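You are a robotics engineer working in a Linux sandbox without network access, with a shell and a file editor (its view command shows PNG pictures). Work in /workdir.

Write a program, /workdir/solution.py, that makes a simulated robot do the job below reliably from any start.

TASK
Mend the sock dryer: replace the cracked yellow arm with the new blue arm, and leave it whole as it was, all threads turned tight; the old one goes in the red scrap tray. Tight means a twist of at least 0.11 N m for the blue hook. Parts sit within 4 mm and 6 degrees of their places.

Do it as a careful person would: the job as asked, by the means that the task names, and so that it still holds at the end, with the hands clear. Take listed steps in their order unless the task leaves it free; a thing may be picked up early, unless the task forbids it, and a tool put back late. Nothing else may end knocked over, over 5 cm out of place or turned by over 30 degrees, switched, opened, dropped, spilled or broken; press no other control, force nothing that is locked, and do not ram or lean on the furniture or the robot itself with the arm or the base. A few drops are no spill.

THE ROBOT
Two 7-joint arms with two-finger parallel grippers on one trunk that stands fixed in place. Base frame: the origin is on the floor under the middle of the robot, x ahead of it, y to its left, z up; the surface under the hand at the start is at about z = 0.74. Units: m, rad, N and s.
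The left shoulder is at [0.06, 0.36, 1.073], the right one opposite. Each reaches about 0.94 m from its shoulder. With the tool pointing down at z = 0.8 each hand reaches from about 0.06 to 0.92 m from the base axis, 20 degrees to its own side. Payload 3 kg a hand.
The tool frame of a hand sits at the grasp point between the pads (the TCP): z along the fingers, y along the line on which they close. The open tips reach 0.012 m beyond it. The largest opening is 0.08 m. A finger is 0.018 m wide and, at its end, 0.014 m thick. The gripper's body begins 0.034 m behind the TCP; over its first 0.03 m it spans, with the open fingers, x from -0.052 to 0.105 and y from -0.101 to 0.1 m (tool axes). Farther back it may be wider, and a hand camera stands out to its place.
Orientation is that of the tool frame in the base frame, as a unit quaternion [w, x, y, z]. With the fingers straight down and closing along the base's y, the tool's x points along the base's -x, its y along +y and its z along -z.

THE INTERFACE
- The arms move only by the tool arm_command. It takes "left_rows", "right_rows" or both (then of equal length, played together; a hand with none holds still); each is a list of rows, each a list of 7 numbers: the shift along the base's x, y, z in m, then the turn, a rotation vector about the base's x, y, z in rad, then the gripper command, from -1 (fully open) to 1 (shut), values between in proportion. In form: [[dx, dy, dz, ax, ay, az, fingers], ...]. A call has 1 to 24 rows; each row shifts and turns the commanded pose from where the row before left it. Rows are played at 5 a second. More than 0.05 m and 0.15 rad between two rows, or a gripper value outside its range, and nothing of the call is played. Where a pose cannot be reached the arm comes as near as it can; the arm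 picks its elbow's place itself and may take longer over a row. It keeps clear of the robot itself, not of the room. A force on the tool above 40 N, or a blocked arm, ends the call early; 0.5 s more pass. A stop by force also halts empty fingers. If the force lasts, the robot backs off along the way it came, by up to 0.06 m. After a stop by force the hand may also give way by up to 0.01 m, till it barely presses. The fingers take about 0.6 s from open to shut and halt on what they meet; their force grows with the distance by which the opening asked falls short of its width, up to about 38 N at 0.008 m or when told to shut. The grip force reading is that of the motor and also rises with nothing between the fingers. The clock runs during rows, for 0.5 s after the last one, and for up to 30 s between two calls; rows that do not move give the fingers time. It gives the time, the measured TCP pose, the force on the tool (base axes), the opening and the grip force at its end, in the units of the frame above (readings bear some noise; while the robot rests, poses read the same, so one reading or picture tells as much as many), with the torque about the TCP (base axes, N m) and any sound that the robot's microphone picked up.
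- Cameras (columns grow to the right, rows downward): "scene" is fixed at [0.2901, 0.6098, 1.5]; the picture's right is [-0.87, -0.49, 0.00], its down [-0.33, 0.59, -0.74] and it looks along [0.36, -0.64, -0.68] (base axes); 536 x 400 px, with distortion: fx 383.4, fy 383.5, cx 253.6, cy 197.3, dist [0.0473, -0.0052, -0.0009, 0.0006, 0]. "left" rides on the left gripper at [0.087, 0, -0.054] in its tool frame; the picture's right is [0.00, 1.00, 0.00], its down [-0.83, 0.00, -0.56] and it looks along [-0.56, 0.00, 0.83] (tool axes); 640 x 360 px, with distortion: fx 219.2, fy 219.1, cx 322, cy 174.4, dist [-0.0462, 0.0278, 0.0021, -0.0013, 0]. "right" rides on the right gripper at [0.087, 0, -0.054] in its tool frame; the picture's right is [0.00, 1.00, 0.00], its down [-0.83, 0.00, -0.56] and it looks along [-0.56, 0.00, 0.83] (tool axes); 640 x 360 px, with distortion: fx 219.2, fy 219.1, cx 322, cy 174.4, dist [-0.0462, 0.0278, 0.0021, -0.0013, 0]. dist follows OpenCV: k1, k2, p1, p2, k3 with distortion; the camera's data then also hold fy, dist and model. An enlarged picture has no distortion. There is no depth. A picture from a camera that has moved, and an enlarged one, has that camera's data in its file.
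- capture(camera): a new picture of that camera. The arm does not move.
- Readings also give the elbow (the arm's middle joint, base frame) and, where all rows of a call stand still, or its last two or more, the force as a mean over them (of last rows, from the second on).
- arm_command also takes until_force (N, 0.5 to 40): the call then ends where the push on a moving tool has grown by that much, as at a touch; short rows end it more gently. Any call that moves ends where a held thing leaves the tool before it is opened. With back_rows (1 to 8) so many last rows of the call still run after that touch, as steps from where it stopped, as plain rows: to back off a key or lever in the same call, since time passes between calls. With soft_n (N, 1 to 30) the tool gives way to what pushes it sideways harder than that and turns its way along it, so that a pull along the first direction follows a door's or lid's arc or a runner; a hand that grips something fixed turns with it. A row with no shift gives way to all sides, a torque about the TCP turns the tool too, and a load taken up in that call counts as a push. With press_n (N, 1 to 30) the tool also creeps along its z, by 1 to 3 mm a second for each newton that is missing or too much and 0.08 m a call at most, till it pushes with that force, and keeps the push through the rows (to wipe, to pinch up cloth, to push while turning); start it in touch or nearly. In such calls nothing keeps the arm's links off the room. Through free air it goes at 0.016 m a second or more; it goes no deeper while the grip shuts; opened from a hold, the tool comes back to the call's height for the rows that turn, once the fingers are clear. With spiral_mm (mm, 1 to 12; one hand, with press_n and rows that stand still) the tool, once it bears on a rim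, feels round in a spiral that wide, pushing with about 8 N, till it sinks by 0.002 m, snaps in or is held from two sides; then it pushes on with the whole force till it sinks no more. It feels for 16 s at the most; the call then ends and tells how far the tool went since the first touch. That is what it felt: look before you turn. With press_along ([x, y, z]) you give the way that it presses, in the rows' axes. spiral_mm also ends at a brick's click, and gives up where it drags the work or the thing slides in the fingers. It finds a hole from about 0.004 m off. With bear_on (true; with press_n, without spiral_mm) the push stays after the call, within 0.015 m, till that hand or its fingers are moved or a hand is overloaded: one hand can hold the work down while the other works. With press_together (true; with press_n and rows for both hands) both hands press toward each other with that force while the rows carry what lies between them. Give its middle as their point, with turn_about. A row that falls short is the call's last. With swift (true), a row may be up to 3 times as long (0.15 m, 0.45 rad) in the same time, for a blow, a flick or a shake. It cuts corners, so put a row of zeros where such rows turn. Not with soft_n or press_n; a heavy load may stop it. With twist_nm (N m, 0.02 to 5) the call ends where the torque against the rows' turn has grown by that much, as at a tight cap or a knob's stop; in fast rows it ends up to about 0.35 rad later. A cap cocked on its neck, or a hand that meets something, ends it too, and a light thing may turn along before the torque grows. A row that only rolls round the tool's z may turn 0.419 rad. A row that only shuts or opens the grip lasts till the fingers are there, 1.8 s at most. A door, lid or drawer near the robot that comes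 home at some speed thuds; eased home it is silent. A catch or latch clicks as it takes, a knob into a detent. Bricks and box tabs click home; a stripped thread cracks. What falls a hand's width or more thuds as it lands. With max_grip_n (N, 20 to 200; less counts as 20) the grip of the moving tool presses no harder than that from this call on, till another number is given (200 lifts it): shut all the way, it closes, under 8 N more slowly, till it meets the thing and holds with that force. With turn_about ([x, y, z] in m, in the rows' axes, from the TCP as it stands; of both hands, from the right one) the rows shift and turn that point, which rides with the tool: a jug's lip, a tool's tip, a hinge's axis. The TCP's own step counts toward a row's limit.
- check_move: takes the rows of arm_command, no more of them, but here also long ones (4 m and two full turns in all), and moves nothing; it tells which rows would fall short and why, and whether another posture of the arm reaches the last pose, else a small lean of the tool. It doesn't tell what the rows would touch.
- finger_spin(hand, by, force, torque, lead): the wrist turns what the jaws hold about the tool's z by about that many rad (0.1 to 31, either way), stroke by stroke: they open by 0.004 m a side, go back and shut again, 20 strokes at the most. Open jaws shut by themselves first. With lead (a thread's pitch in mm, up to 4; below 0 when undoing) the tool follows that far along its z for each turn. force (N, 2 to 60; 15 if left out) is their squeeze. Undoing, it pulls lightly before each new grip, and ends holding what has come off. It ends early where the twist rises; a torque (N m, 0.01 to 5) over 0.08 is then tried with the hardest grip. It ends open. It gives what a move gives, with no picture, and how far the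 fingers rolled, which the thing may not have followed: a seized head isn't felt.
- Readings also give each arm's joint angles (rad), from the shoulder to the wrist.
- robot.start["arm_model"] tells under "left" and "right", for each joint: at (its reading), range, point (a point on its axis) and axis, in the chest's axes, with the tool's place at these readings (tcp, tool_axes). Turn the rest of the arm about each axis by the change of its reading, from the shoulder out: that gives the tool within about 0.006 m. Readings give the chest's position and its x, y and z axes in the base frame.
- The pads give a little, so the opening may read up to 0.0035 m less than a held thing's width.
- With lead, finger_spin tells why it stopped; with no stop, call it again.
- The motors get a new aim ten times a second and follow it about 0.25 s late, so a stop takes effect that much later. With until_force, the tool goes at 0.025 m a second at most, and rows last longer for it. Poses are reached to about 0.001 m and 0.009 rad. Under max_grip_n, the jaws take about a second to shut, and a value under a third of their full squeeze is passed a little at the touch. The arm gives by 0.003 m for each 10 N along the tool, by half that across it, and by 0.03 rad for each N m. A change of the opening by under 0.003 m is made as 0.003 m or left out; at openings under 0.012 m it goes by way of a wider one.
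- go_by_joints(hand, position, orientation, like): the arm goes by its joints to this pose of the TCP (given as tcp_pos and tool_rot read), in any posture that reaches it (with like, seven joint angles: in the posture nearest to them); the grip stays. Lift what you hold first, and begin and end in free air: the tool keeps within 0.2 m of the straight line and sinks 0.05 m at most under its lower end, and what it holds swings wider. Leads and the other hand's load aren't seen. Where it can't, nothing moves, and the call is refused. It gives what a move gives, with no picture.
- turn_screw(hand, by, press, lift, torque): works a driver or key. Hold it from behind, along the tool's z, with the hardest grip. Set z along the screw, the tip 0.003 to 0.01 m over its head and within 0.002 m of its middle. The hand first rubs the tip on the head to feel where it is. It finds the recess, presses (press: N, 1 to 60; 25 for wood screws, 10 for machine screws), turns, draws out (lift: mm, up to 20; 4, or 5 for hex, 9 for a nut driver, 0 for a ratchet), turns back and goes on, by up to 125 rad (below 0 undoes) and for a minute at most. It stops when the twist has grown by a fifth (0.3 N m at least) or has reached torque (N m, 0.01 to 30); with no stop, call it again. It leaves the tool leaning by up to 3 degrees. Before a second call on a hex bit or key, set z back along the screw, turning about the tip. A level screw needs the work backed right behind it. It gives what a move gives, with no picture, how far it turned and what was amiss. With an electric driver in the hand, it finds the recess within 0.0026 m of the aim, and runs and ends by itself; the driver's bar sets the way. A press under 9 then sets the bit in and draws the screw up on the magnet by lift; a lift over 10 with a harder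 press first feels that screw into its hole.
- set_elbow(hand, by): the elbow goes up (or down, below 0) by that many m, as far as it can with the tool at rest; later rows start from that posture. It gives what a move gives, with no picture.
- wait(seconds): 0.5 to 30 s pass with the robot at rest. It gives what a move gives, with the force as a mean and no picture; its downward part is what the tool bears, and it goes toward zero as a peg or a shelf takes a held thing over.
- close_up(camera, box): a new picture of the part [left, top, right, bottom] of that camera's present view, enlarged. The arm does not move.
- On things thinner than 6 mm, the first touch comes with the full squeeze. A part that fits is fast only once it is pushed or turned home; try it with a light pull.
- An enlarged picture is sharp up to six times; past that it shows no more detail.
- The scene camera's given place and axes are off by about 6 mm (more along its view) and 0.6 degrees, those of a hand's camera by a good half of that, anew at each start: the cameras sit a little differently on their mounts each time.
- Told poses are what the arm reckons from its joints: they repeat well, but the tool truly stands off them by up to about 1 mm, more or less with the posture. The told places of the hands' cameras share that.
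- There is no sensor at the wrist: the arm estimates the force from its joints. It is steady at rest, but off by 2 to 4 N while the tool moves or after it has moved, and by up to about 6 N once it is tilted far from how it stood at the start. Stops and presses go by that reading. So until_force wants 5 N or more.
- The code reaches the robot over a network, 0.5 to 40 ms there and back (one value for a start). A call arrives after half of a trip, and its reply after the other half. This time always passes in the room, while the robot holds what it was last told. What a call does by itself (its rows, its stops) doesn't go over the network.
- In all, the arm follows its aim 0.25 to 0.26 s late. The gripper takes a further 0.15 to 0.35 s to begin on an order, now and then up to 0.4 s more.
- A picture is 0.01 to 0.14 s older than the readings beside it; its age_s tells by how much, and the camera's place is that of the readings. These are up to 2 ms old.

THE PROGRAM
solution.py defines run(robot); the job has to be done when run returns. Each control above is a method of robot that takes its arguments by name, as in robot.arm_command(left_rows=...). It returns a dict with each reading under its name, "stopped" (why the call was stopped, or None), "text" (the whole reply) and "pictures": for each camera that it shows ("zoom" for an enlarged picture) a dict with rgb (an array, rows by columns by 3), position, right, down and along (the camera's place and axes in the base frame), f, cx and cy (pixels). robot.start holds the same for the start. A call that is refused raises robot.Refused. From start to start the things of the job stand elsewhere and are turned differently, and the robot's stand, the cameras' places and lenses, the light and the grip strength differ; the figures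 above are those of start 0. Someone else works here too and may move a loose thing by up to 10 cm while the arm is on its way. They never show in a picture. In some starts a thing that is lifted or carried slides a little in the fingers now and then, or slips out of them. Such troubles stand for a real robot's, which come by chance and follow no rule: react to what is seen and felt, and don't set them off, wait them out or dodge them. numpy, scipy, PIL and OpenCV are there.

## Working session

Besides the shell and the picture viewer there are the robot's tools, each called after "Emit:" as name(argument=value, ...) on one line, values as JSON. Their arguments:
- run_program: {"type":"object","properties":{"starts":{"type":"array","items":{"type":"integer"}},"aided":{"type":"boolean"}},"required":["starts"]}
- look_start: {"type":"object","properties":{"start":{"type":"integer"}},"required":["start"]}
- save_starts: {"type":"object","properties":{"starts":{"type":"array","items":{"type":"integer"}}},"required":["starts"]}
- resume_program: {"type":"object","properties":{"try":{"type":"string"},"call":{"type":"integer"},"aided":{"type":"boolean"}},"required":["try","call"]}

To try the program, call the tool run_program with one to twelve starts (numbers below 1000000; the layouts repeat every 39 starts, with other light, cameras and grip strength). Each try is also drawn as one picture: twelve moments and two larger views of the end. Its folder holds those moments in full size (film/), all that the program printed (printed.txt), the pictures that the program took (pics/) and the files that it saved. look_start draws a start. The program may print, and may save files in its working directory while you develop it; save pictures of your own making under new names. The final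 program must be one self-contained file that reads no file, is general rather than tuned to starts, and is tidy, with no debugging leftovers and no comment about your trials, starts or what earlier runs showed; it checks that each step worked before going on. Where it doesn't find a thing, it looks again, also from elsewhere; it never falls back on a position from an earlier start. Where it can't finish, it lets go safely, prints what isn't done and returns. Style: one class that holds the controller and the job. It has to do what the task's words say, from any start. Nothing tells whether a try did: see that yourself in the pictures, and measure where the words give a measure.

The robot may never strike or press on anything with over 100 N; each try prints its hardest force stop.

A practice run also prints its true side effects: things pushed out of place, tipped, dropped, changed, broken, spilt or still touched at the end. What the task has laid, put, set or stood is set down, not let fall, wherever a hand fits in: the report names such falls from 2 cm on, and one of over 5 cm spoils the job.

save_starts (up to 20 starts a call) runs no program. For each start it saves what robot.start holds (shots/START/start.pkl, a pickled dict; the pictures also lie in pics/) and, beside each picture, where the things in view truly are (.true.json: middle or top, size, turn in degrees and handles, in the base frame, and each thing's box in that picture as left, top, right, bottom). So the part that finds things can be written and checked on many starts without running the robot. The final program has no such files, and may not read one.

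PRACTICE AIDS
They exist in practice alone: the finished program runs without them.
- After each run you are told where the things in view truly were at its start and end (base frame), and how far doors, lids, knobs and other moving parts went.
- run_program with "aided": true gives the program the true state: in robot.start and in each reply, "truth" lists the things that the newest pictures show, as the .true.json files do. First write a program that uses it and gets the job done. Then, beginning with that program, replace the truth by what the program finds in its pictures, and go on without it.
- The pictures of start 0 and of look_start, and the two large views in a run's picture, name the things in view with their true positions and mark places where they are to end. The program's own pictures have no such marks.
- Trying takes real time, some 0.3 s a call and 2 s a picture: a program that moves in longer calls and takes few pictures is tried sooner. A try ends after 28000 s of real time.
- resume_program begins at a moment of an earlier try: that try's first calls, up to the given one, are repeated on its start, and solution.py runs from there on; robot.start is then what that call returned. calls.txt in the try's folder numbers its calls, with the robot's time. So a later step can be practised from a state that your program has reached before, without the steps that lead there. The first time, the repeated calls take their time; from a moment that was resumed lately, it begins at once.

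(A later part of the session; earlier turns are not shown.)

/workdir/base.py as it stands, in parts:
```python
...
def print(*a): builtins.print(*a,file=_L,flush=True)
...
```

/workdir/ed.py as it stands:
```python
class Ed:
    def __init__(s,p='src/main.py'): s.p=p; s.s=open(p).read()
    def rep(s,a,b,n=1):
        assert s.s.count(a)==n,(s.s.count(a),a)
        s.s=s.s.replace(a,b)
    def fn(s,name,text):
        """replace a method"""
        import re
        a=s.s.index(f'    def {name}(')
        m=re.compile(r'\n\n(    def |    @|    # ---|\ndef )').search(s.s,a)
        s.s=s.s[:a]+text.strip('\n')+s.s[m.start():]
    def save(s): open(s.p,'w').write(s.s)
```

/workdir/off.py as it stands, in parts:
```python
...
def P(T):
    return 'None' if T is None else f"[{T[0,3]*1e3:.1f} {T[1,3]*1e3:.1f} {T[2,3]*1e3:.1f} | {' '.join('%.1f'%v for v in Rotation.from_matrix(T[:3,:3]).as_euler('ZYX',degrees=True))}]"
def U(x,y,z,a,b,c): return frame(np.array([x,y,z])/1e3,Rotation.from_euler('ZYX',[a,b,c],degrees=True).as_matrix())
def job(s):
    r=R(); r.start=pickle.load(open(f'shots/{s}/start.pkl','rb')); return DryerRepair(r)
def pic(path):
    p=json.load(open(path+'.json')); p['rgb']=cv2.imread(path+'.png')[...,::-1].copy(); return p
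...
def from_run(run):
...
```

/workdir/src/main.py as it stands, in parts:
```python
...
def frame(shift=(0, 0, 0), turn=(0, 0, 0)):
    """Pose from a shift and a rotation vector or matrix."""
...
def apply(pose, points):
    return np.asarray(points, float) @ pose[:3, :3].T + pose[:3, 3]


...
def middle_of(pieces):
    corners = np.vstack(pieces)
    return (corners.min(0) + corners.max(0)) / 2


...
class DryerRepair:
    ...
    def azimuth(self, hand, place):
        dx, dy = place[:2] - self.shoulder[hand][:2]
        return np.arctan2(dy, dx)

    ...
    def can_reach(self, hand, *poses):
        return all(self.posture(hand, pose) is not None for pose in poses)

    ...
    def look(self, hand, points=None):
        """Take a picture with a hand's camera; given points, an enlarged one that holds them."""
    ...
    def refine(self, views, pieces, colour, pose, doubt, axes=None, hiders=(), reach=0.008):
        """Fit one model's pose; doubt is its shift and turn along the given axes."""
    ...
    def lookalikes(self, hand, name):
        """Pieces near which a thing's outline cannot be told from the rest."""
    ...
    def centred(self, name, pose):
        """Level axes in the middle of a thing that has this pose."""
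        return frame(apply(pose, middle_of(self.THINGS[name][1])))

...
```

View /tmp/m.png

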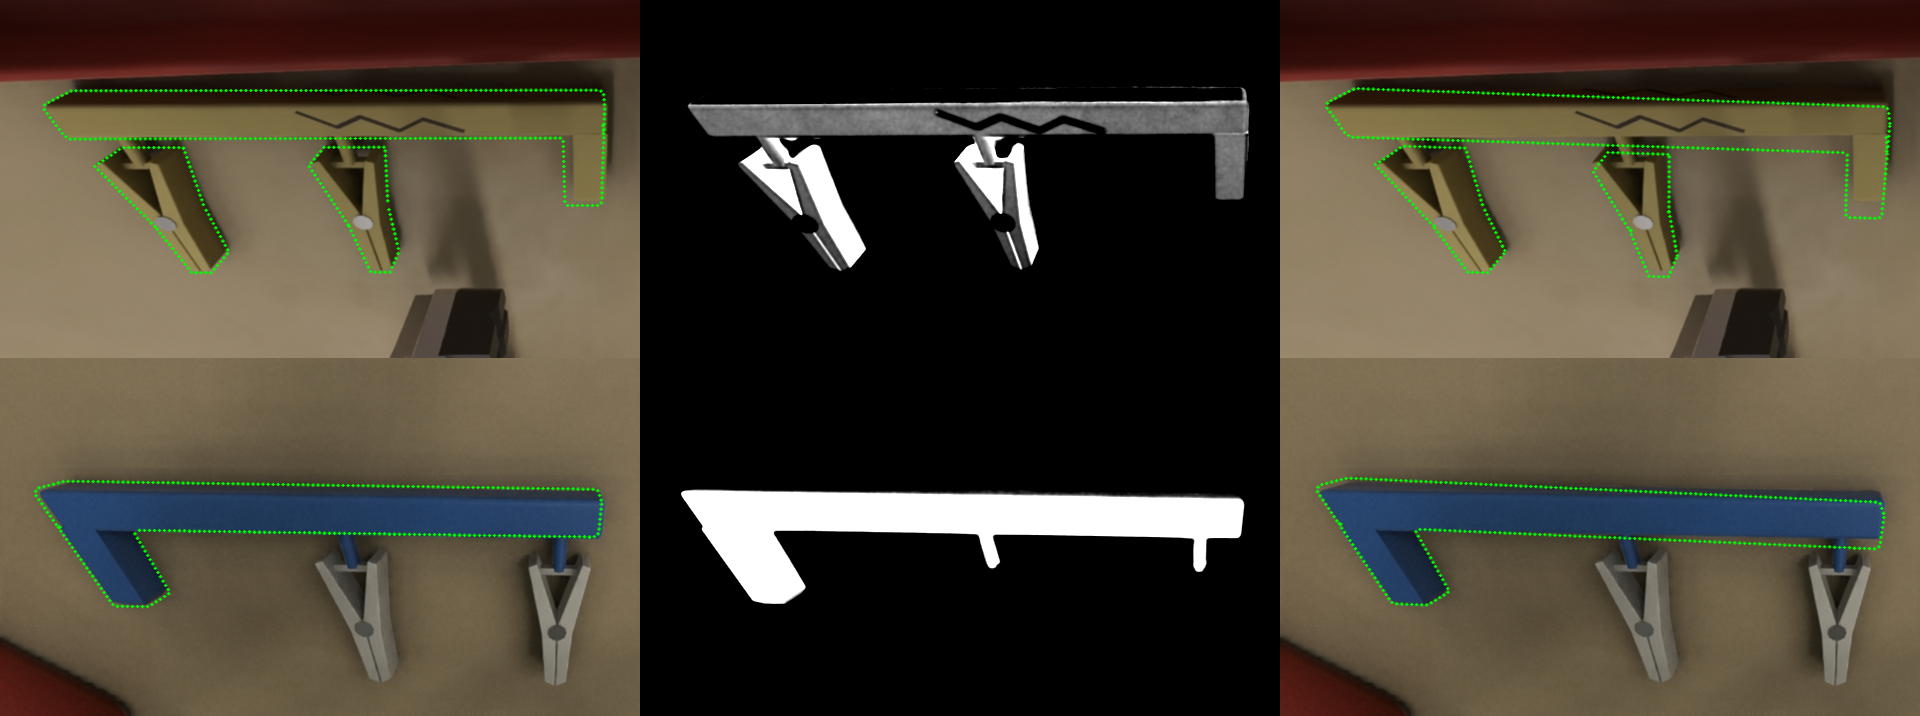

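```bash
cd /workdir && cat > /tmp/e.py <<'E'
from ed import Ed
e=Ed()
e.fn('examine','''
    def examine(self, hand, name, pose, doubt, axes=None, reach=0.008):
        """Refine a thing's pose in an enlarged picture; (pose, share of its outline matched).

        If it fits badly, it is tried with only the nearest edges, and then free to lean.
        """
        colour, pieces, _ = self.THINGS[name]
        view, others = self.look(hand, apply(pose, np.vstack(pieces))), self.lookalikes(hand, name)
        axes = self.centred(name, pose) if axes is None else axes
        best, share = self.refine([view], pieces, colour, pose, doubt, axes, others, reach)
        leaning = np.maximum(doubt, (0, 0, 0, 0.05, 0.05, 0))
        for doubt, reach, bias in ((doubt, 0.0015, 0.02), (leaning, 0.004, 0.12)):
            if share < 0.7:
                other, better = self.refine([view], pieces, colour, pose, doubt, axes, others, reach)
                if better > share + bias and norm(apply(other - pose, middle_of(pieces))) < 0.004:
                    best, share = other, better
        return best, share
''')
e.save()
E
./py /tmp/e.py
cat > /tmp/h.py <<'E'
from off import *
for run,n,h,name,T,op in [('032_start0','247_zoom','left','old arm',U(747.6,193.5,745.3,177.8,0.2,89.9),.034),('032_start0','256_zoom','left','old arm',U(747.6,193.5,746.1,177.8,0.3,89.8),.034),('032_start15','294_zoom','right','new arm',U(621.8,28.8,744.6,-128.9,.3,-90.4),.031),('032_start15','314_zoom','right','new arm',U(621.9,28.7,745,-128.5,.2,-90.5),.031),('028_start11','319_zoom','right','hook',U(507.2,-279,757.1,140.4,-2.6,-101.2),.052)]:
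    j=from_run(run); p=pic(f'runs/{run}/pics/'+n); v=dict(j.view(h,p),opening=op); j.look=lambda *a:v
    for d in ((0,0,0),(.0015,0,0),(0,.0015,0),(0,-.0015,0)):
        pose,sh=j.examine(h,name,frame(d)@T,(.004,.004,.0007,.005,.005,.08)); print(run,d,P(pose),round(sh,2))
j=job(0); print(np.round(j.robot.start['arm_model']['right']['range'],2))
for h,place in (('right',(.53,-.27)),('right',(.53,.13)),('left',(.62,.24)),('left',(.62,-.13)),('right',(.62,-.32))):
  for cam in (0,np.pi):
    for yaw in range(-180,180,45):
        az=j.azimuth(h,np.array(place))+np.radians(yaw)
        ok=[l for l in range(-40,95,5) if j.can_reach(h,frame((*place,.805),(0,0,az))@frame(turn=(0,-np.radians(l),0))@frame(turn=(0,0,cam))@j.DOWN)]
        if cam: print(h,place,'dir',yaw,'lean',ok[0] if ok else None,ok[-1] if ok else None,len(ok))
E
./py /tmp/h.py
```

```text
032_start0 (0, 0, 0) [748.5 194.9 745.9 | 178.0 0.1 89.9] 0.27
032_start0 (0.0015, 0, 0) [748.5 194.7 745.7 | 178.1 0.3 89.9] 0.26
032_start0 (0, 0.0015, 0) [748.5 194.9 745.9 | 178.0 0.1 89.9] 0.28
032_start0 (0, -0.0015, 0) [748.4 189.6 746.1 | 178.0 0.0 89.9] 0.35
032_start0 (0, 0, 0) [748.5 194.9 746.3 | 178.1 0.4 89.8] 0.24
032_start0 (0.0015, 0, 0) [748.5 194.8 746.0 | 178.2 0.4 89.9] 0.24
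032_start0 (0, 0.0015, 0) [748.5 194.9 746.3 | 178.1 0.3 89.8] 0.24
032_start0 (0, -0.0015, 0) [748.2 189.9 746.8 | 178.3 0.1 89.8] 0.32
032_start15 (0, 0, 0) [621.3 28.1 744.9 | -129.1 0.3 -90.4] 0.49
032_start15 (0.0015, 0, 0) [621.8 29.4 743.9 | -129.0 0.2 -90.3] 0.5
032_start15 (0, 0.0015, 0) [619.0 30.0 745.0 | -129.0 0.3 -90.4] 0.54
032_start15 (0, -0.0015, 0) [621.3 28.1 744.9 | -129.1 0.3 -90.4] 0.49
032_start15 (0, 0, 0) [619.0 29.7 744.8 | -128.9 0.1 -90.5] 0.54
032_start15 (0.0015, 0, 0) [621.2 27.9 744.8 | -129.0 0.2 -90.5] 0.48
032_start15 (0, 0.0015, 0) [619.0 29.7 744.8 | -128.9 0.1 -90.5] 0.54
032_start15 (0, -0.0015, 0) [621.2 27.9 744.8 | -129.0 0.2 -90.5] 0.48
028_start11 (0, 0, 0) [507.8 -278.6 756.8 | 139.4 1.3 -99.4] 0.92
028_start11 (0.0015, 0, 0) [507.8 -278.6 756.8 | 139.4 1.3 -99.4] 0.91
028_start11 (0, 0.0015, 0) [507.8 -278.6 756.8 | 139.4 1.3 -99.4] 0.91
028_start11 (0, -0.0015, 0) [507.8 -278.6 756.8 | 139.4 1.3 -99.4] 0.92
[[-2.86  2.86]
 [-1.73  1.73]
 [-2.86  2.86]
 [ 0.1   3.04]
 [-2.86  2.86]
 [-0.58  3.12]
 [-3.65  2.08]]
right (0.53, -0.27) dir -180 lean -25 90 24
right (0.53, -0.27) dir -135 lean -40 90 27
right (0.53, -0.27) dir -90 lean -40 90 27
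right (0.53, -0.27) dir -45 lean -40 90 27
right (0.53, -0.27) dir 0 lean -40 25 14
right (0.53, -0.27) dir 45 lean -40 90 18
right (0.53, -0.27) dir 90 lean -5 90 20
right (0.53, -0.27) dir 135 lean -20 90 23
right (0.53, 0.13) dir -180 lean -40 30 15
right (0.53, 0.13) dir -135 lean -40 40 17
right (0.53, 0.13) dir -90 lean -40 90 27
right (0.53, 0.13) dir -45 lean -40 90 27
right (0.53, 0.13) dir 0 lean -30 40 15
right (0.53, 0.13) dir 45 lean 20 90 15
right (0.53, 0.13) dir 90 lean -15 90 22
right (0.53, 0.13) dir 135 lean -35 40 16
left (0.62, 0.24) dir -180 lean -30 60 19
left (0.62, 0.24) dir -135 lean -25 80 22
left (0.62, 0.24) dir -90 lean -10 90 21
left (0.62, 0.24) dir -45 lean 15 90 16
left (0.62, 0.24) dir 0 lean -40 30 15
left (0.62, 0.24) dir 45 lean -40 90 27
left (0.62, 0.24) dir 90 lean -40 90 27
left (0.62, 0.24) dir 135 lean -40 80 25
left (0.62, -0.13) dir -180 lean -40 15 12
left (0.62, -0.13) dir -135 lean -40 20 13
left (0.62, -0.13) dir -90 lean -20 75 20
left (0.62, -0.13) dir -45 lean 25 90 14
left (0.62, -0.13) dir 0 lean -15 45 13
left (0.62, -0.13) dir 45 lean -20 90 23
left (0.62, -0.13) dir 90 lean -40 75 24
left (0.62, -0.13) dir 135 lean -40 20 13
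right (0.62, -0.32) dir -180 lean -30 60 19
right (0.62, -0.32) dir -135 lean -40 85 26
right (0.62, -0.32) dir -90 lean -40 90 27
right (0.62, -0.32) dir -45 lean -40 90 27
right (0.62, -0.32) dir 0 lean -40 30 15
right (0.62, -0.32) dir 45 lean 15 90 16
right (0.62, -0.32) dir 90 lean -10 90 21
right (0.62, -0.32) dir 135 lean -25 85 23
```

```bash
cd /workdir && ls && wc -l src/main.py
```

```text
base.py
dd.sh
dev.py
dev.sh
dr.py
drop.py
e1.py
e10.py
e2.py
e3.py
e4.py
e5.py
e6.py
e7.py
e8.py
e9.py
ed.py
final.sh
lg.sh
m.png
m1.py
m2.png
m2.py
mk.sh
mont.py
mounts.pkl
off.py
pics
py
runs
shots
solution.py
src
start0
t1.py
t2.py
t3.py
t4.py
tab.py
vis0.py
1596 src/main.py
```

```bash
cd /workdir && sed -n 1,420p src/main.py
```

```text
"""Mend the sock dryer: swap the cracked yellow arm for the new blue one.

The hook is unscrewed, the hub lid lifted off, the old arm laid in the scrap tray, the new
arm let into its slot, and lid and hook are put back and tightened.  All parts are found by
fitting the outlines of simple solid models to the hand cameras' pictures.
Poses are 4 x 4 matrices; lengths are in m, angles in rad.
"""
import cv2
import numpy as np
from numpy.linalg import inv, norm
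from scipy import ndimage
from scipy.spatial import ConvexHull, cKDTree
from scipy.spatial.transform import Rotation


def frame(shift=(0, 0, 0), turn=(0, 0, 0)):
    """Pose from a shift and a rotation vector or matrix."""
    turn = np.asarray(turn, float)
    pose = np.eye(4)
    pose[:3, :3] = turn if turn.ndim == 2 else cv2.Rodrigues(turn)[0]
    pose[:3, 3] = shift
    return pose


def apply(pose, points):
    return np.asarray(points, float) @ pose[:3, :3].T + pose[:3, 3]


def rotvec(pose):
    return Rotation.from_matrix(pose[:3, :3]).as_rotvec()


def heading(pose):
    """The part of a pose's rotation that is a turn about the vertical."""
    _, _, z, w = Rotation.from_matrix(pose[:3, :3]).as_quat()
    return wrap(2 * np.arctan2(z, w))


def tilt(pose):
    return np.arccos(np.clip(pose[2, 2], -1, 1))


def wrap(angle, period=2 * np.pi):
    return (angle + period / 2) % period - period / 2


def raised(pose, by):
    return frame((0, 0, by)) @ pose


def withdrawn(tool, by):
    return tool @ frame((0, 0, -by))


def middle_of(pieces):
    corners = np.vstack(pieces)
    return (corners.min(0) + corners.max(0)) / 2


def lattice(*spans, step=0.01):
    """Points that fill a box."""
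    axes = [np.linspace(a, b, int(np.ceil(abs(b - a) / step)) + 1) for a, b in spans]
    return np.stack(np.meshgrid(*axes, indexing="ij"), -1).reshape(-1, len(spans))


def filling(pieces):
    """Points that fill convex pieces evenly."""
    corners = np.vstack(pieces)
    points = lattice(*zip(corners.min(0), corners.max(0)), step=0.002)
    inside = [(np.c_[points, np.ones(len(points))] @ ConvexHull(piece).equations.T).max(1) < 0.001 for piece in pieces]
    return points[np.any(inside, axis=0)]


def box(xs, ys, zs, bevel=0.0):
    """Corner points of a box, with rounded edges if a bevel is given."""
    cuts = [(0, 1, 1), (1, 0, 1), (1, 1, 0), (.3, .3, 1), (.3, 1, .3), (1, .3, .3)]
    cuts = bevel * np.array(cuts if bevel else cuts[:1])
    return np.vstack([np.array([x, y, z]) + cuts * (i, j, k)
                      for i, x in zip((1, -1), sorted(xs))
                      for j, y in zip((1, -1), sorted(ys))
                      for k, z in zip((1, -1), sorted(zs))])


def lathe(profile, sides=36):
    """Corner points of a solid of revolution about z; profile holds (radius, z) pairs."""
    a = np.arange(sides) * 2 * np.pi / sides
    return np.vstack([np.c_[r * np.cos(a), r * np.sin(a), np.full(sides, z)] for r, z in profile])


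def wire(path, radius):
    """Convex pieces of a round wire along a path in the x-z plane."""
    path = np.array(path)
    ways = np.gradient(path, axis=0)
    ways /= norm(ways, axis=1)[:, None]
    c, s = radius * np.cos(np.arange(12) * np.pi / 6), radius * np.sin(np.arange(12) * np.pi / 6)
    rings = [np.c_[x - c * dz, s, z + c * dx] for (x, z), (dx, dz) in zip(path, ways)]
    return [np.vstack(rings[i:i + 2]) for i in range(len(rings) - 1)]


class DryerRepair:
    """Robot control, vision and the job."""

    SIDE = {"left": 1, "right": -1}
    DOWN = np.diag([-1.0, 1.0, -1.0, 1.0])
    REACH = 0.795                    # from the shoulder, with the fingers pointing down
    CLEARANCE = 0.025                # between a carried thing and what it passes over
    PLAY = 0.022                     # the fingers come to a thing opened this much wider than it is
    # The gripper without its fingers, in the tool's frame: slab, box on its back, camera, wrist.
    BODY = np.vstack([lattice((-0.03, 0.03), (-0.104, 0.104), (-0.1, -0.03)),
                      lattice((-0.054, -0.04), (-0.05, 0.05), (-0.1, -0.036)),
                      lattice((0.04, 0.108), (-0.022, 0.022), (-0.08, -0.04)),
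                      lattice((-0.055, 0.055), (-0.08, 0.08), (-0.14, -0.11))])
    TABLE_COLOUR = np.array([136.0, 120.0, 91.0])
    CELL, CELLS = 0.005, 321         # maps of the table are centred on the dryer

    # The dryer's frame: middle of the hub's top, x along the slot to be mended.
    HUB_HEIGHT, STAR_RADIUS, SLOT_START, ARM_SAG = 0.081, 0.173, 0.016, 0.025
    HUB = lathe([(0.039, -0.05), (0.039, 0.0)], 16)
    STUD = lathe([(0.004, 0.0), (0.004, 0.033)], 8)
    PITCH = 0.00125
    # An arm's frame: top of the bar's inner end, x along the bar.
    BAR = box((0, 0.157), (-0.005, 0.005), (-0.0118, 0), 0.0014)
    TENON = box((0, 0.012), (-0.0048, 0.0048), (-0.038, -0.01), 0.001)
    PEGS = [np.vstack([box((x - half, x + half), (-0.005, 0.005), (z, z)) for half, z in ends])
            for x in (0.0795, 0.144)
            for ends in (((0.0098, -0.021), (0.0048, -0.046)), ((0.0048, -0.046), (0.0035, -0.069)))]
    RACK_HEIGHT = 0.092
    RACK = [box((-0.01, 0.024), (-0.014, 0.014), (-0.092, -0.013)),
            box((0.104, 0.116), (-0.01, 0.01), (-0.092, -0.013)),
            box((-0.012, 0.125), (-0.015, 0.015), (-0.092, -0.085))]
    # Lid, hook and tray have their frames in the middle of their undersides.
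    LID_HEIGHT = 0.018
    LID = [lathe([(0.04, 0), (0.04, 0.005)]), lathe([(0.016, 0.005), (0.016, 0.018)], 16)]
    HOOK = [lathe([(0.015, 0), (0.015, 0.016), (0.0127, 0.0195), (0.006, 0.0223)], 12)] + wire(
        [(0, 0.02), (0, 0.032)] + [(0.021 * np.cos(a), 0.0593 + 0.021 * np.sin(a))
                                   for a in np.radians(np.linspace(-128, -385, 15))], 0.0039)
    TUB = np.vstack([box((-0.102, 0.102), (-0.063, 0.063), (0, 0.004)),
                     box((-0.1115, 0.1115), (-0.067, 0.067), (0.025, 0.028)),
                     box((-0.1055, 0.1055), (-0.073, 0.073), (0.025, 0.028))])
    TRAY = [TUB[:8], TUB[TUB[:, 0] > 0], TUB[TUB[:, 0] < 0], TUB[TUB[:, 1] > 0], TUB[TUB[:, 1] < 0]]
    TRAY_FLOOR = 0.004

    # name: (colour, pieces of that colour, other pieces)
    THINGS = {"hook": ("blue", HOOK, []),
              "lid": ("grey", LID, []),
              "old arm": ("yellow", [BAR, TENON] + PEGS, []),
              "new arm": ("blue", [BAR, TENON], PEGS),
              "tray": ("red", TRAY, [])}

    def __init__(self, robot):
        self.robot = robot
        self.now = robot.start
        self.table = 0.74
        self.jaws = dict.fromkeys(self.SIDE, -1.0)
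        self.chest = frame(robot.start["chest position"], np.transpose(robot.start["chest axes"]))
        self.shoulder, self.roll_range, self.told_mount, self.mount, self.gain = {}, {}, {}, {}, {}
        for hand in self.SIDE:
            model = robot.start["arm_model"][hand]
            self.shoulder[hand] = apply(self.chest, model["point"][0])
            self.roll_range[hand] = np.sort(self.SIDE[hand] * np.array(model["range"][-1]))
            picture = robot.start["pictures"][hand]
            self.told_mount[hand] = inv(self.tool(hand)) @ self.told_camera(picture)
            self.mount[hand] = self.told_mount[hand]
            self.gain[hand] = self.white_balance(picture)
        self.dryer = {}              # hand: the dryer's pose as that hand sees it
        self.pose = {}               # name: last known pose of a thing that is not in a hand
        self.held = {}               # hand: (name, pose of the thing in the tool's frame)
        self.width = {}              # hand: its opening when it took what it holds
        self.lost = set()            # names of things that have fallen and not been seen since
        self.rack = None
        self.map_corner = None
        self.bare = np.zeros((self.CELLS,) * 2)    # votes for each cell's being bare table
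        self.hook_seat = None        # the tight hook's pose in the dryer's frame
        self.thread = 0.0            # how far the hook had to be turned to come off
        self.undone = 0.0            # how far it now is from tight
        self.tight = True

    # ------------------------------------------------------------------ moving

    def tool(self, hand):
        w, x, y, z = self.now[hand + "_tool_rot"]
        return frame(self.now[hand + "_tcp_pos"], Rotation.from_quat([x, y, z, w]).as_matrix())

    def opening(self, hand):
        return self.now[hand + "_opening"]

    def pointing_down(self, place, yaw):
        """Tool pose with the fingers down and the camera looking along yaw."""
        return frame(place, (0, 0, yaw)) @ self.DOWN

    def azimuth(self, hand, place):
        dx, dy = place[:2] - self.shoulder[hand][:2]
        return np.arctan2(dy, dx)

    def stretch(self, hand, pose):
        """How far out the wrist is at this tool pose."""
        return norm(apply(pose, (0, 0, -0.1))[:2] - self.shoulder[hand][:2])

    def roll(self, hand, pose):
        """How far the wrist is turned from the middle of its range at this tool pose."""
        middle = self.azimuth(hand, pose[:3, 3]) + self.roll_range[hand].mean()
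        return wrap(heading(pose @ self.DOWN) - middle)

    def posture(self, hand, pose):
        """Joint angles, elbow on top and well inside their ranges, for this tool pose; or None."""
        if not 0.2 < self.stretch(hand, pose) < self.REACH + 0.04:
            return None
        model, side = self.robot.start["arm_model"][hand], self.SIDE[hand]
        points, axes, limits = (np.array(model[key]) for key in ("point", "axis", "range"))
        goal, end = inv(self.chest) @ pose, frame(model["tcp"], np.transpose(model["tool_axes"]))
        angles = np.array([-side * self.azimuth(hand, pose[:3, 3]), 0.4, 0, 1.8, 0, 1.0,
                           side * (self.roll(hand, pose) + self.roll_range[hand].mean())])
        for _ in range(20):
            link, joints = np.eye(4), []
            for point, axis, turn in zip(points, axes, angles - model["at"]):
                joints.append((apply(link, point), link[:3, :3] @ axis))
                link = link @ frame(point, axis * turn) @ frame(-point)
            tool = link @ end
            miss = np.r_[goal[:3, 3] - tool[:3, 3], 0.2 * rotvec(goal @ inv(tool))]
            if norm(miss) < 0.001:
                angles[6] = limits[6].mean() + wrap(angles[6] - limits[6].mean())
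                inside = (angles > limits[:, 0] + 0.15) & (angles < limits[:, 1] - 0.15)
                return angles if inside.all() and angles[3] > 0.6 else None
            hinges, ways = np.swapaxes(joints, 0, 1)
            slopes = np.c_[np.cross(ways, tool[:3, 3] - hinges), 0.2 * ways]
            slopes[2] = 0
            angles += np.clip(slopes @ np.linalg.solve(slopes.T @ slopes + 1e-4 * np.eye(6), miss), -0.5, 0.5)
        return None

    def can_reach(self, hand, *poses):
        return all(self.posture(hand, pose) is not None for pose in poses)

    def play(self, hand, steps, **options):
        """Play rows of (shift, turn) with the present grip; returns why they stopped, if they did."""
        rows = [[*map(float, step), self.jaws[hand]] for step in steps]
        for first in range(0, len(rows), 24):
            self.now = self.robot.arm_command(**{hand + "_rows": rows[first:first + 24]}, **options)
            if self.now["stopped"]:
                break
        return self.now["stopped"]

    def follow(self, hand, poses, **options):
        poses = [self.tool(hand)] + list(poses)
        return self.play(hand, [np.r_[b[:3, 3] - a[:3, 3], rotvec(b @ inv(a))]
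                                for a, b in zip(poses, poses[1:])], **options)

    def line(self, hand, start, goal, step):
        """Poses on a straight line that turn the wrist the way its range allows."""
        ends = [pose @ self.DOWN for pose in (start, goal)]
        yaws = [heading(end) for end in ends]
        leans = [rotvec(frame(turn=(0, 0, -yaw)) @ end) for yaw, end in zip(yaws, ends)]
        turn = wrap(yaws[1] - yaws[0])
        if abs(turn) > 0.3:
            turn += 2 * np.pi * round((self.roll(hand, goal) - self.roll(hand, start) - turn) / (2 * np.pi))
        shift = goal[:3, 3] - start[:3, 3]
        rows = max(norm(shift) / step, (abs(turn) + norm(leans[1] - leans[0])) / 0.13)
        pace = np.ones(max(1, int(np.ceil(rows))))
        if rows > 2:
            pace = np.r_[0.5, pace, 0.5]
        return [frame(start[:3, 3] + t * shift, (0, 0, yaws[0] + t * turn))
                @ frame(turn=leans[0] + t * (leans[1] - leans[0])) @ self.DOWN
                for t in np.cumsum(pace) / pace.sum()]

    def go(self, hand, goal, step=0.04, **options):
        return self.follow(hand, self.line(hand, self.tool(hand), goal, step), **options)

    def move(self, hand, goal, step=0.04, tolerance=0.006):
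        """Move through free air; anything that stops the arm is a fault."""
        for _ in range(3):
            self.go(hand, goal, step)
            self.check_move(hand)
            if norm(self.tool(hand)[:3, 3] - goal[:3, 3]) < tolerance:
                return
        raise RuntimeError(f"the {hand} hand cannot reach {goal[:3, 3].round(3)}")

    def settle(self, hand, goal, point=(0, 0, 0)):
        """Move, then correct until the given point of the tool is right to a fraction of a mm."""
        self.move(hand, goal)
        for _ in range(5):
            tool = self.tool(hand)
            turn = rotvec(goal @ inv(tool))
            miss = apply(goal, point) - apply(tool, point)
            if norm(miss) < 0.0004 and norm(turn) < 0.01:
                break
            self.play(hand, [0.6 * np.r_[goal[:3, 3] - tool[:3, 3], turn] if norm(turn) >= 0.01
                             else 0.6 * np.r_[miss, 0, 0, 0]])

    def swing(self, hand, goal):
        """Cross over by the joints, so that the arm's posture cannot drift; False if that cannot be done."""
        posture = self.posture(hand, goal)
        if posture is None:
            return False
        x, y, z, w = Rotation.from_matrix(goal[:3, :3]).as_quat().tolist()
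        try:
            self.now = self.robot.go_by_joints(hand=hand, position=goal[:3, 3].tolist(),
                                               orientation=[w, x, y, z], like=posture.tolist())
        except self.robot.Refused:
            return False
        self.check_move(hand)
        return True

    def above(self, hand, pose, height):
        """The pose brought up to this height over the table, and drawn in if it is then out of reach."""
        pose = raised(pose, max(0.0, self.table + height - pose[2, 3]))
        inward = frame(turn=(0, 0, self.azimuth(hand, pose[:3, 3])))[:3, 0] * -0.012
        choices = (frame(k * inward) @ pose for k in range(6))
        return next((choice for choice in choices if self.can_reach(hand, choice)), pose)

    def travel(self, hand, goal):
        """Rise to a height that clears everything, cross over and come down to the goal."""
        if hand in self.held:
            return self.carry(hand, goal)
        start = self.tool(hand)
        way, turn = norm(goal[:2, 3] - start[:2, 3]), norm(rotvec(goal @ inv(start)))
        far = (way > 0.15 or turn > 1.5 or abs(self.roll(hand, goal) - self.roll(hand, start)) > 1.5
               or abs(self.now[hand + "_joint angles"][2]) > 0.7)
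        height = 0.25 if far else 0.21
        if way > 0.01 or turn > 0.1:
            if start[2, 3] < self.table + height - 0.005:
                self.move(hand, self.above(hand, start, height), tolerance=0.03)
            over = self.above(hand, goal, height)
            if not (far and self.swing(hand, over)):
                self.move(hand, over, tolerance=0.03)
        if norm(self.tool(hand) - goal) > 0.02 or norm(self.tool(hand)[:3, 3] - goal[:3, 3]) > 0.003:
            self.move(hand, goal)

    def carry(self, hand, goal):
        """Bring the held thing to the goal at an easy pace, no higher than is needed to clear what lies between."""
        name, in_hand = self.held[hand]
        points = np.vstack([self.gripper(self.width[hand]), apply(in_hand, filling(self.pieces(name)))])
        relief = cv2.dilate(self.relief(hand, doubt=0.1), np.ones((7, 7)))
        path = [self.tool(hand)] + self.line(hand, self.tool(hand), goal, 0.016)
        needs = np.array([(self.sample(relief, self.cells(placed)) - placed[:, 2]).max() + self.CLEARANCE
                          for placed in (apply(pose, points) for pose in path)])
        rows = np.arange(len(path))
        lifts = np.maximum((needs - 0.014 * np.abs(rows[:, None] - rows)).max(1), 0)
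        path = [raised(pose, lift) for pose, lift in zip(path, lifts)]
        if len(path) > 2:
            self.follow(hand, self.line(hand, self.tool(hand), path[0], 0.02) + path)
            self.check_move(hand)
        self.move(hand, goal, 0.02)

    def feel(self, hand, goal, force=8, step=0.004):
        """Go slowly toward the goal until something bears; returns the distance left."""
        left = np.inf
        for _ in range(3):
            stopped = self.go(hand, goal, step, until_force=force)
            self.check_grip(hand)
            before, left = left, norm(self.tool(hand)[:3, 3] - goal[:3, 3])
            if not stopped or before - left < 0.0007:
                break
        return left

    def set_opening(self, hand, width):
        self.jaws[hand] = float(np.clip(1 - width / 0.04, -1, 1))
        self.play(hand, [np.zeros(6)] * 3)

    def check_grip(self, hand):
        """Raise an error if the thing that the hand should hold has left it."""
        if hand in self.held and self.opening(hand) < 0.5 * self.width[hand]:
            name = self.forget(hand)
            self.lost.add(name)
            raise RuntimeError(f"the {name} slipped out of the {hand} hand")

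    def check_move(self, hand):
        self.check_grip(hand)
        if self.now["stopped"]:
            raise RuntimeError(f"the {hand} arm was stopped: {self.now['stopped']}")

    def holder(self, name):
        return next((hand for hand in self.held if self.held[hand][0] == name), None)

    def forget(self, hand):
        """Note that the hand no longer holds its thing; returns the thing's name."""
        name, in_hand = self.held.pop(hand)
        if not self.holder(name):
            self.pose[name] = self.tool(hand) @ in_hand
        return name

    def park(self, hand):
        home = self.pointing_down(np.r_[self.shoulder[hand][:2] + (0.27, 0), self.table + 0.33], 0)
        if norm(self.tool(hand) - home) > 0.03:
            self.travel(hand, home)

    def work_with(self, hand):
        """Take the other hand out of this one's way."""
        self.park(self.other(hand))

    def other(self, hand):
        return "left" if hand == "right" else "right"

    # ------------------------------------------------------------------ pictures

    @staticmethod
    def told_camera(picture):
        axes = np.array([picture["right"], picture["down"], picture["along"]]).T
        return frame(picture["position"], Rotation.from_matrix(axes).as_matrix())

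    def white_balance(self, picture):
        """Colour gains that give the table top, which fills the middle of the view, its usual colour."""
        rows, columns = picture["rgb"].shape[:2]
        patch = cv2.blur(picture["rgb"].astype(np.float32), (5, 5))
        patch = patch[rows // 5:3 * rows // 5, columns // 3:2 * columns // 3].reshape(-1, 3) + 1
        hue = np.log(patch[:, [0, 2]] / patch[:, 1:2])
        trials = hue[::97]
        alike = norm(hue[None, ::7] - trials[:, None], axis=2) < 0.05
        usual = trials[alike.sum(1).argmax()]
        return self.TABLE_COLOUR / np.median(patch[norm(hue - usual, axis=1) < 0.08], axis=0)

    def view(self, hand, picture):
        """A picture without distortion or colour cast, with the tool's pose when it was taken."""
        rgb, f = picture["rgb"], picture["f"]
        seen = np.ones(rgb.shape[:2], np.uint8)
        if "dist" in picture:
            lens = [np.array([[f, 0, picture["cx"]], [0, fy, picture["cy"]], [0, 0, 1]])
                    for fy in (picture["fy"], f)]
            maps = cv2.initUndistortRectifyMap(lens[0], np.array(picture["dist"]), None, lens[1],
                                               seen.shape[::-1], cv2.CV_32FC1)
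            rgb = cv2.remap(rgb, *maps, cv2.INTER_LINEAR, borderMode=cv2.BORDER_REPLICATE)
            seen = cv2.remap(seen, *maps, cv2.INTER_NEAREST)
```

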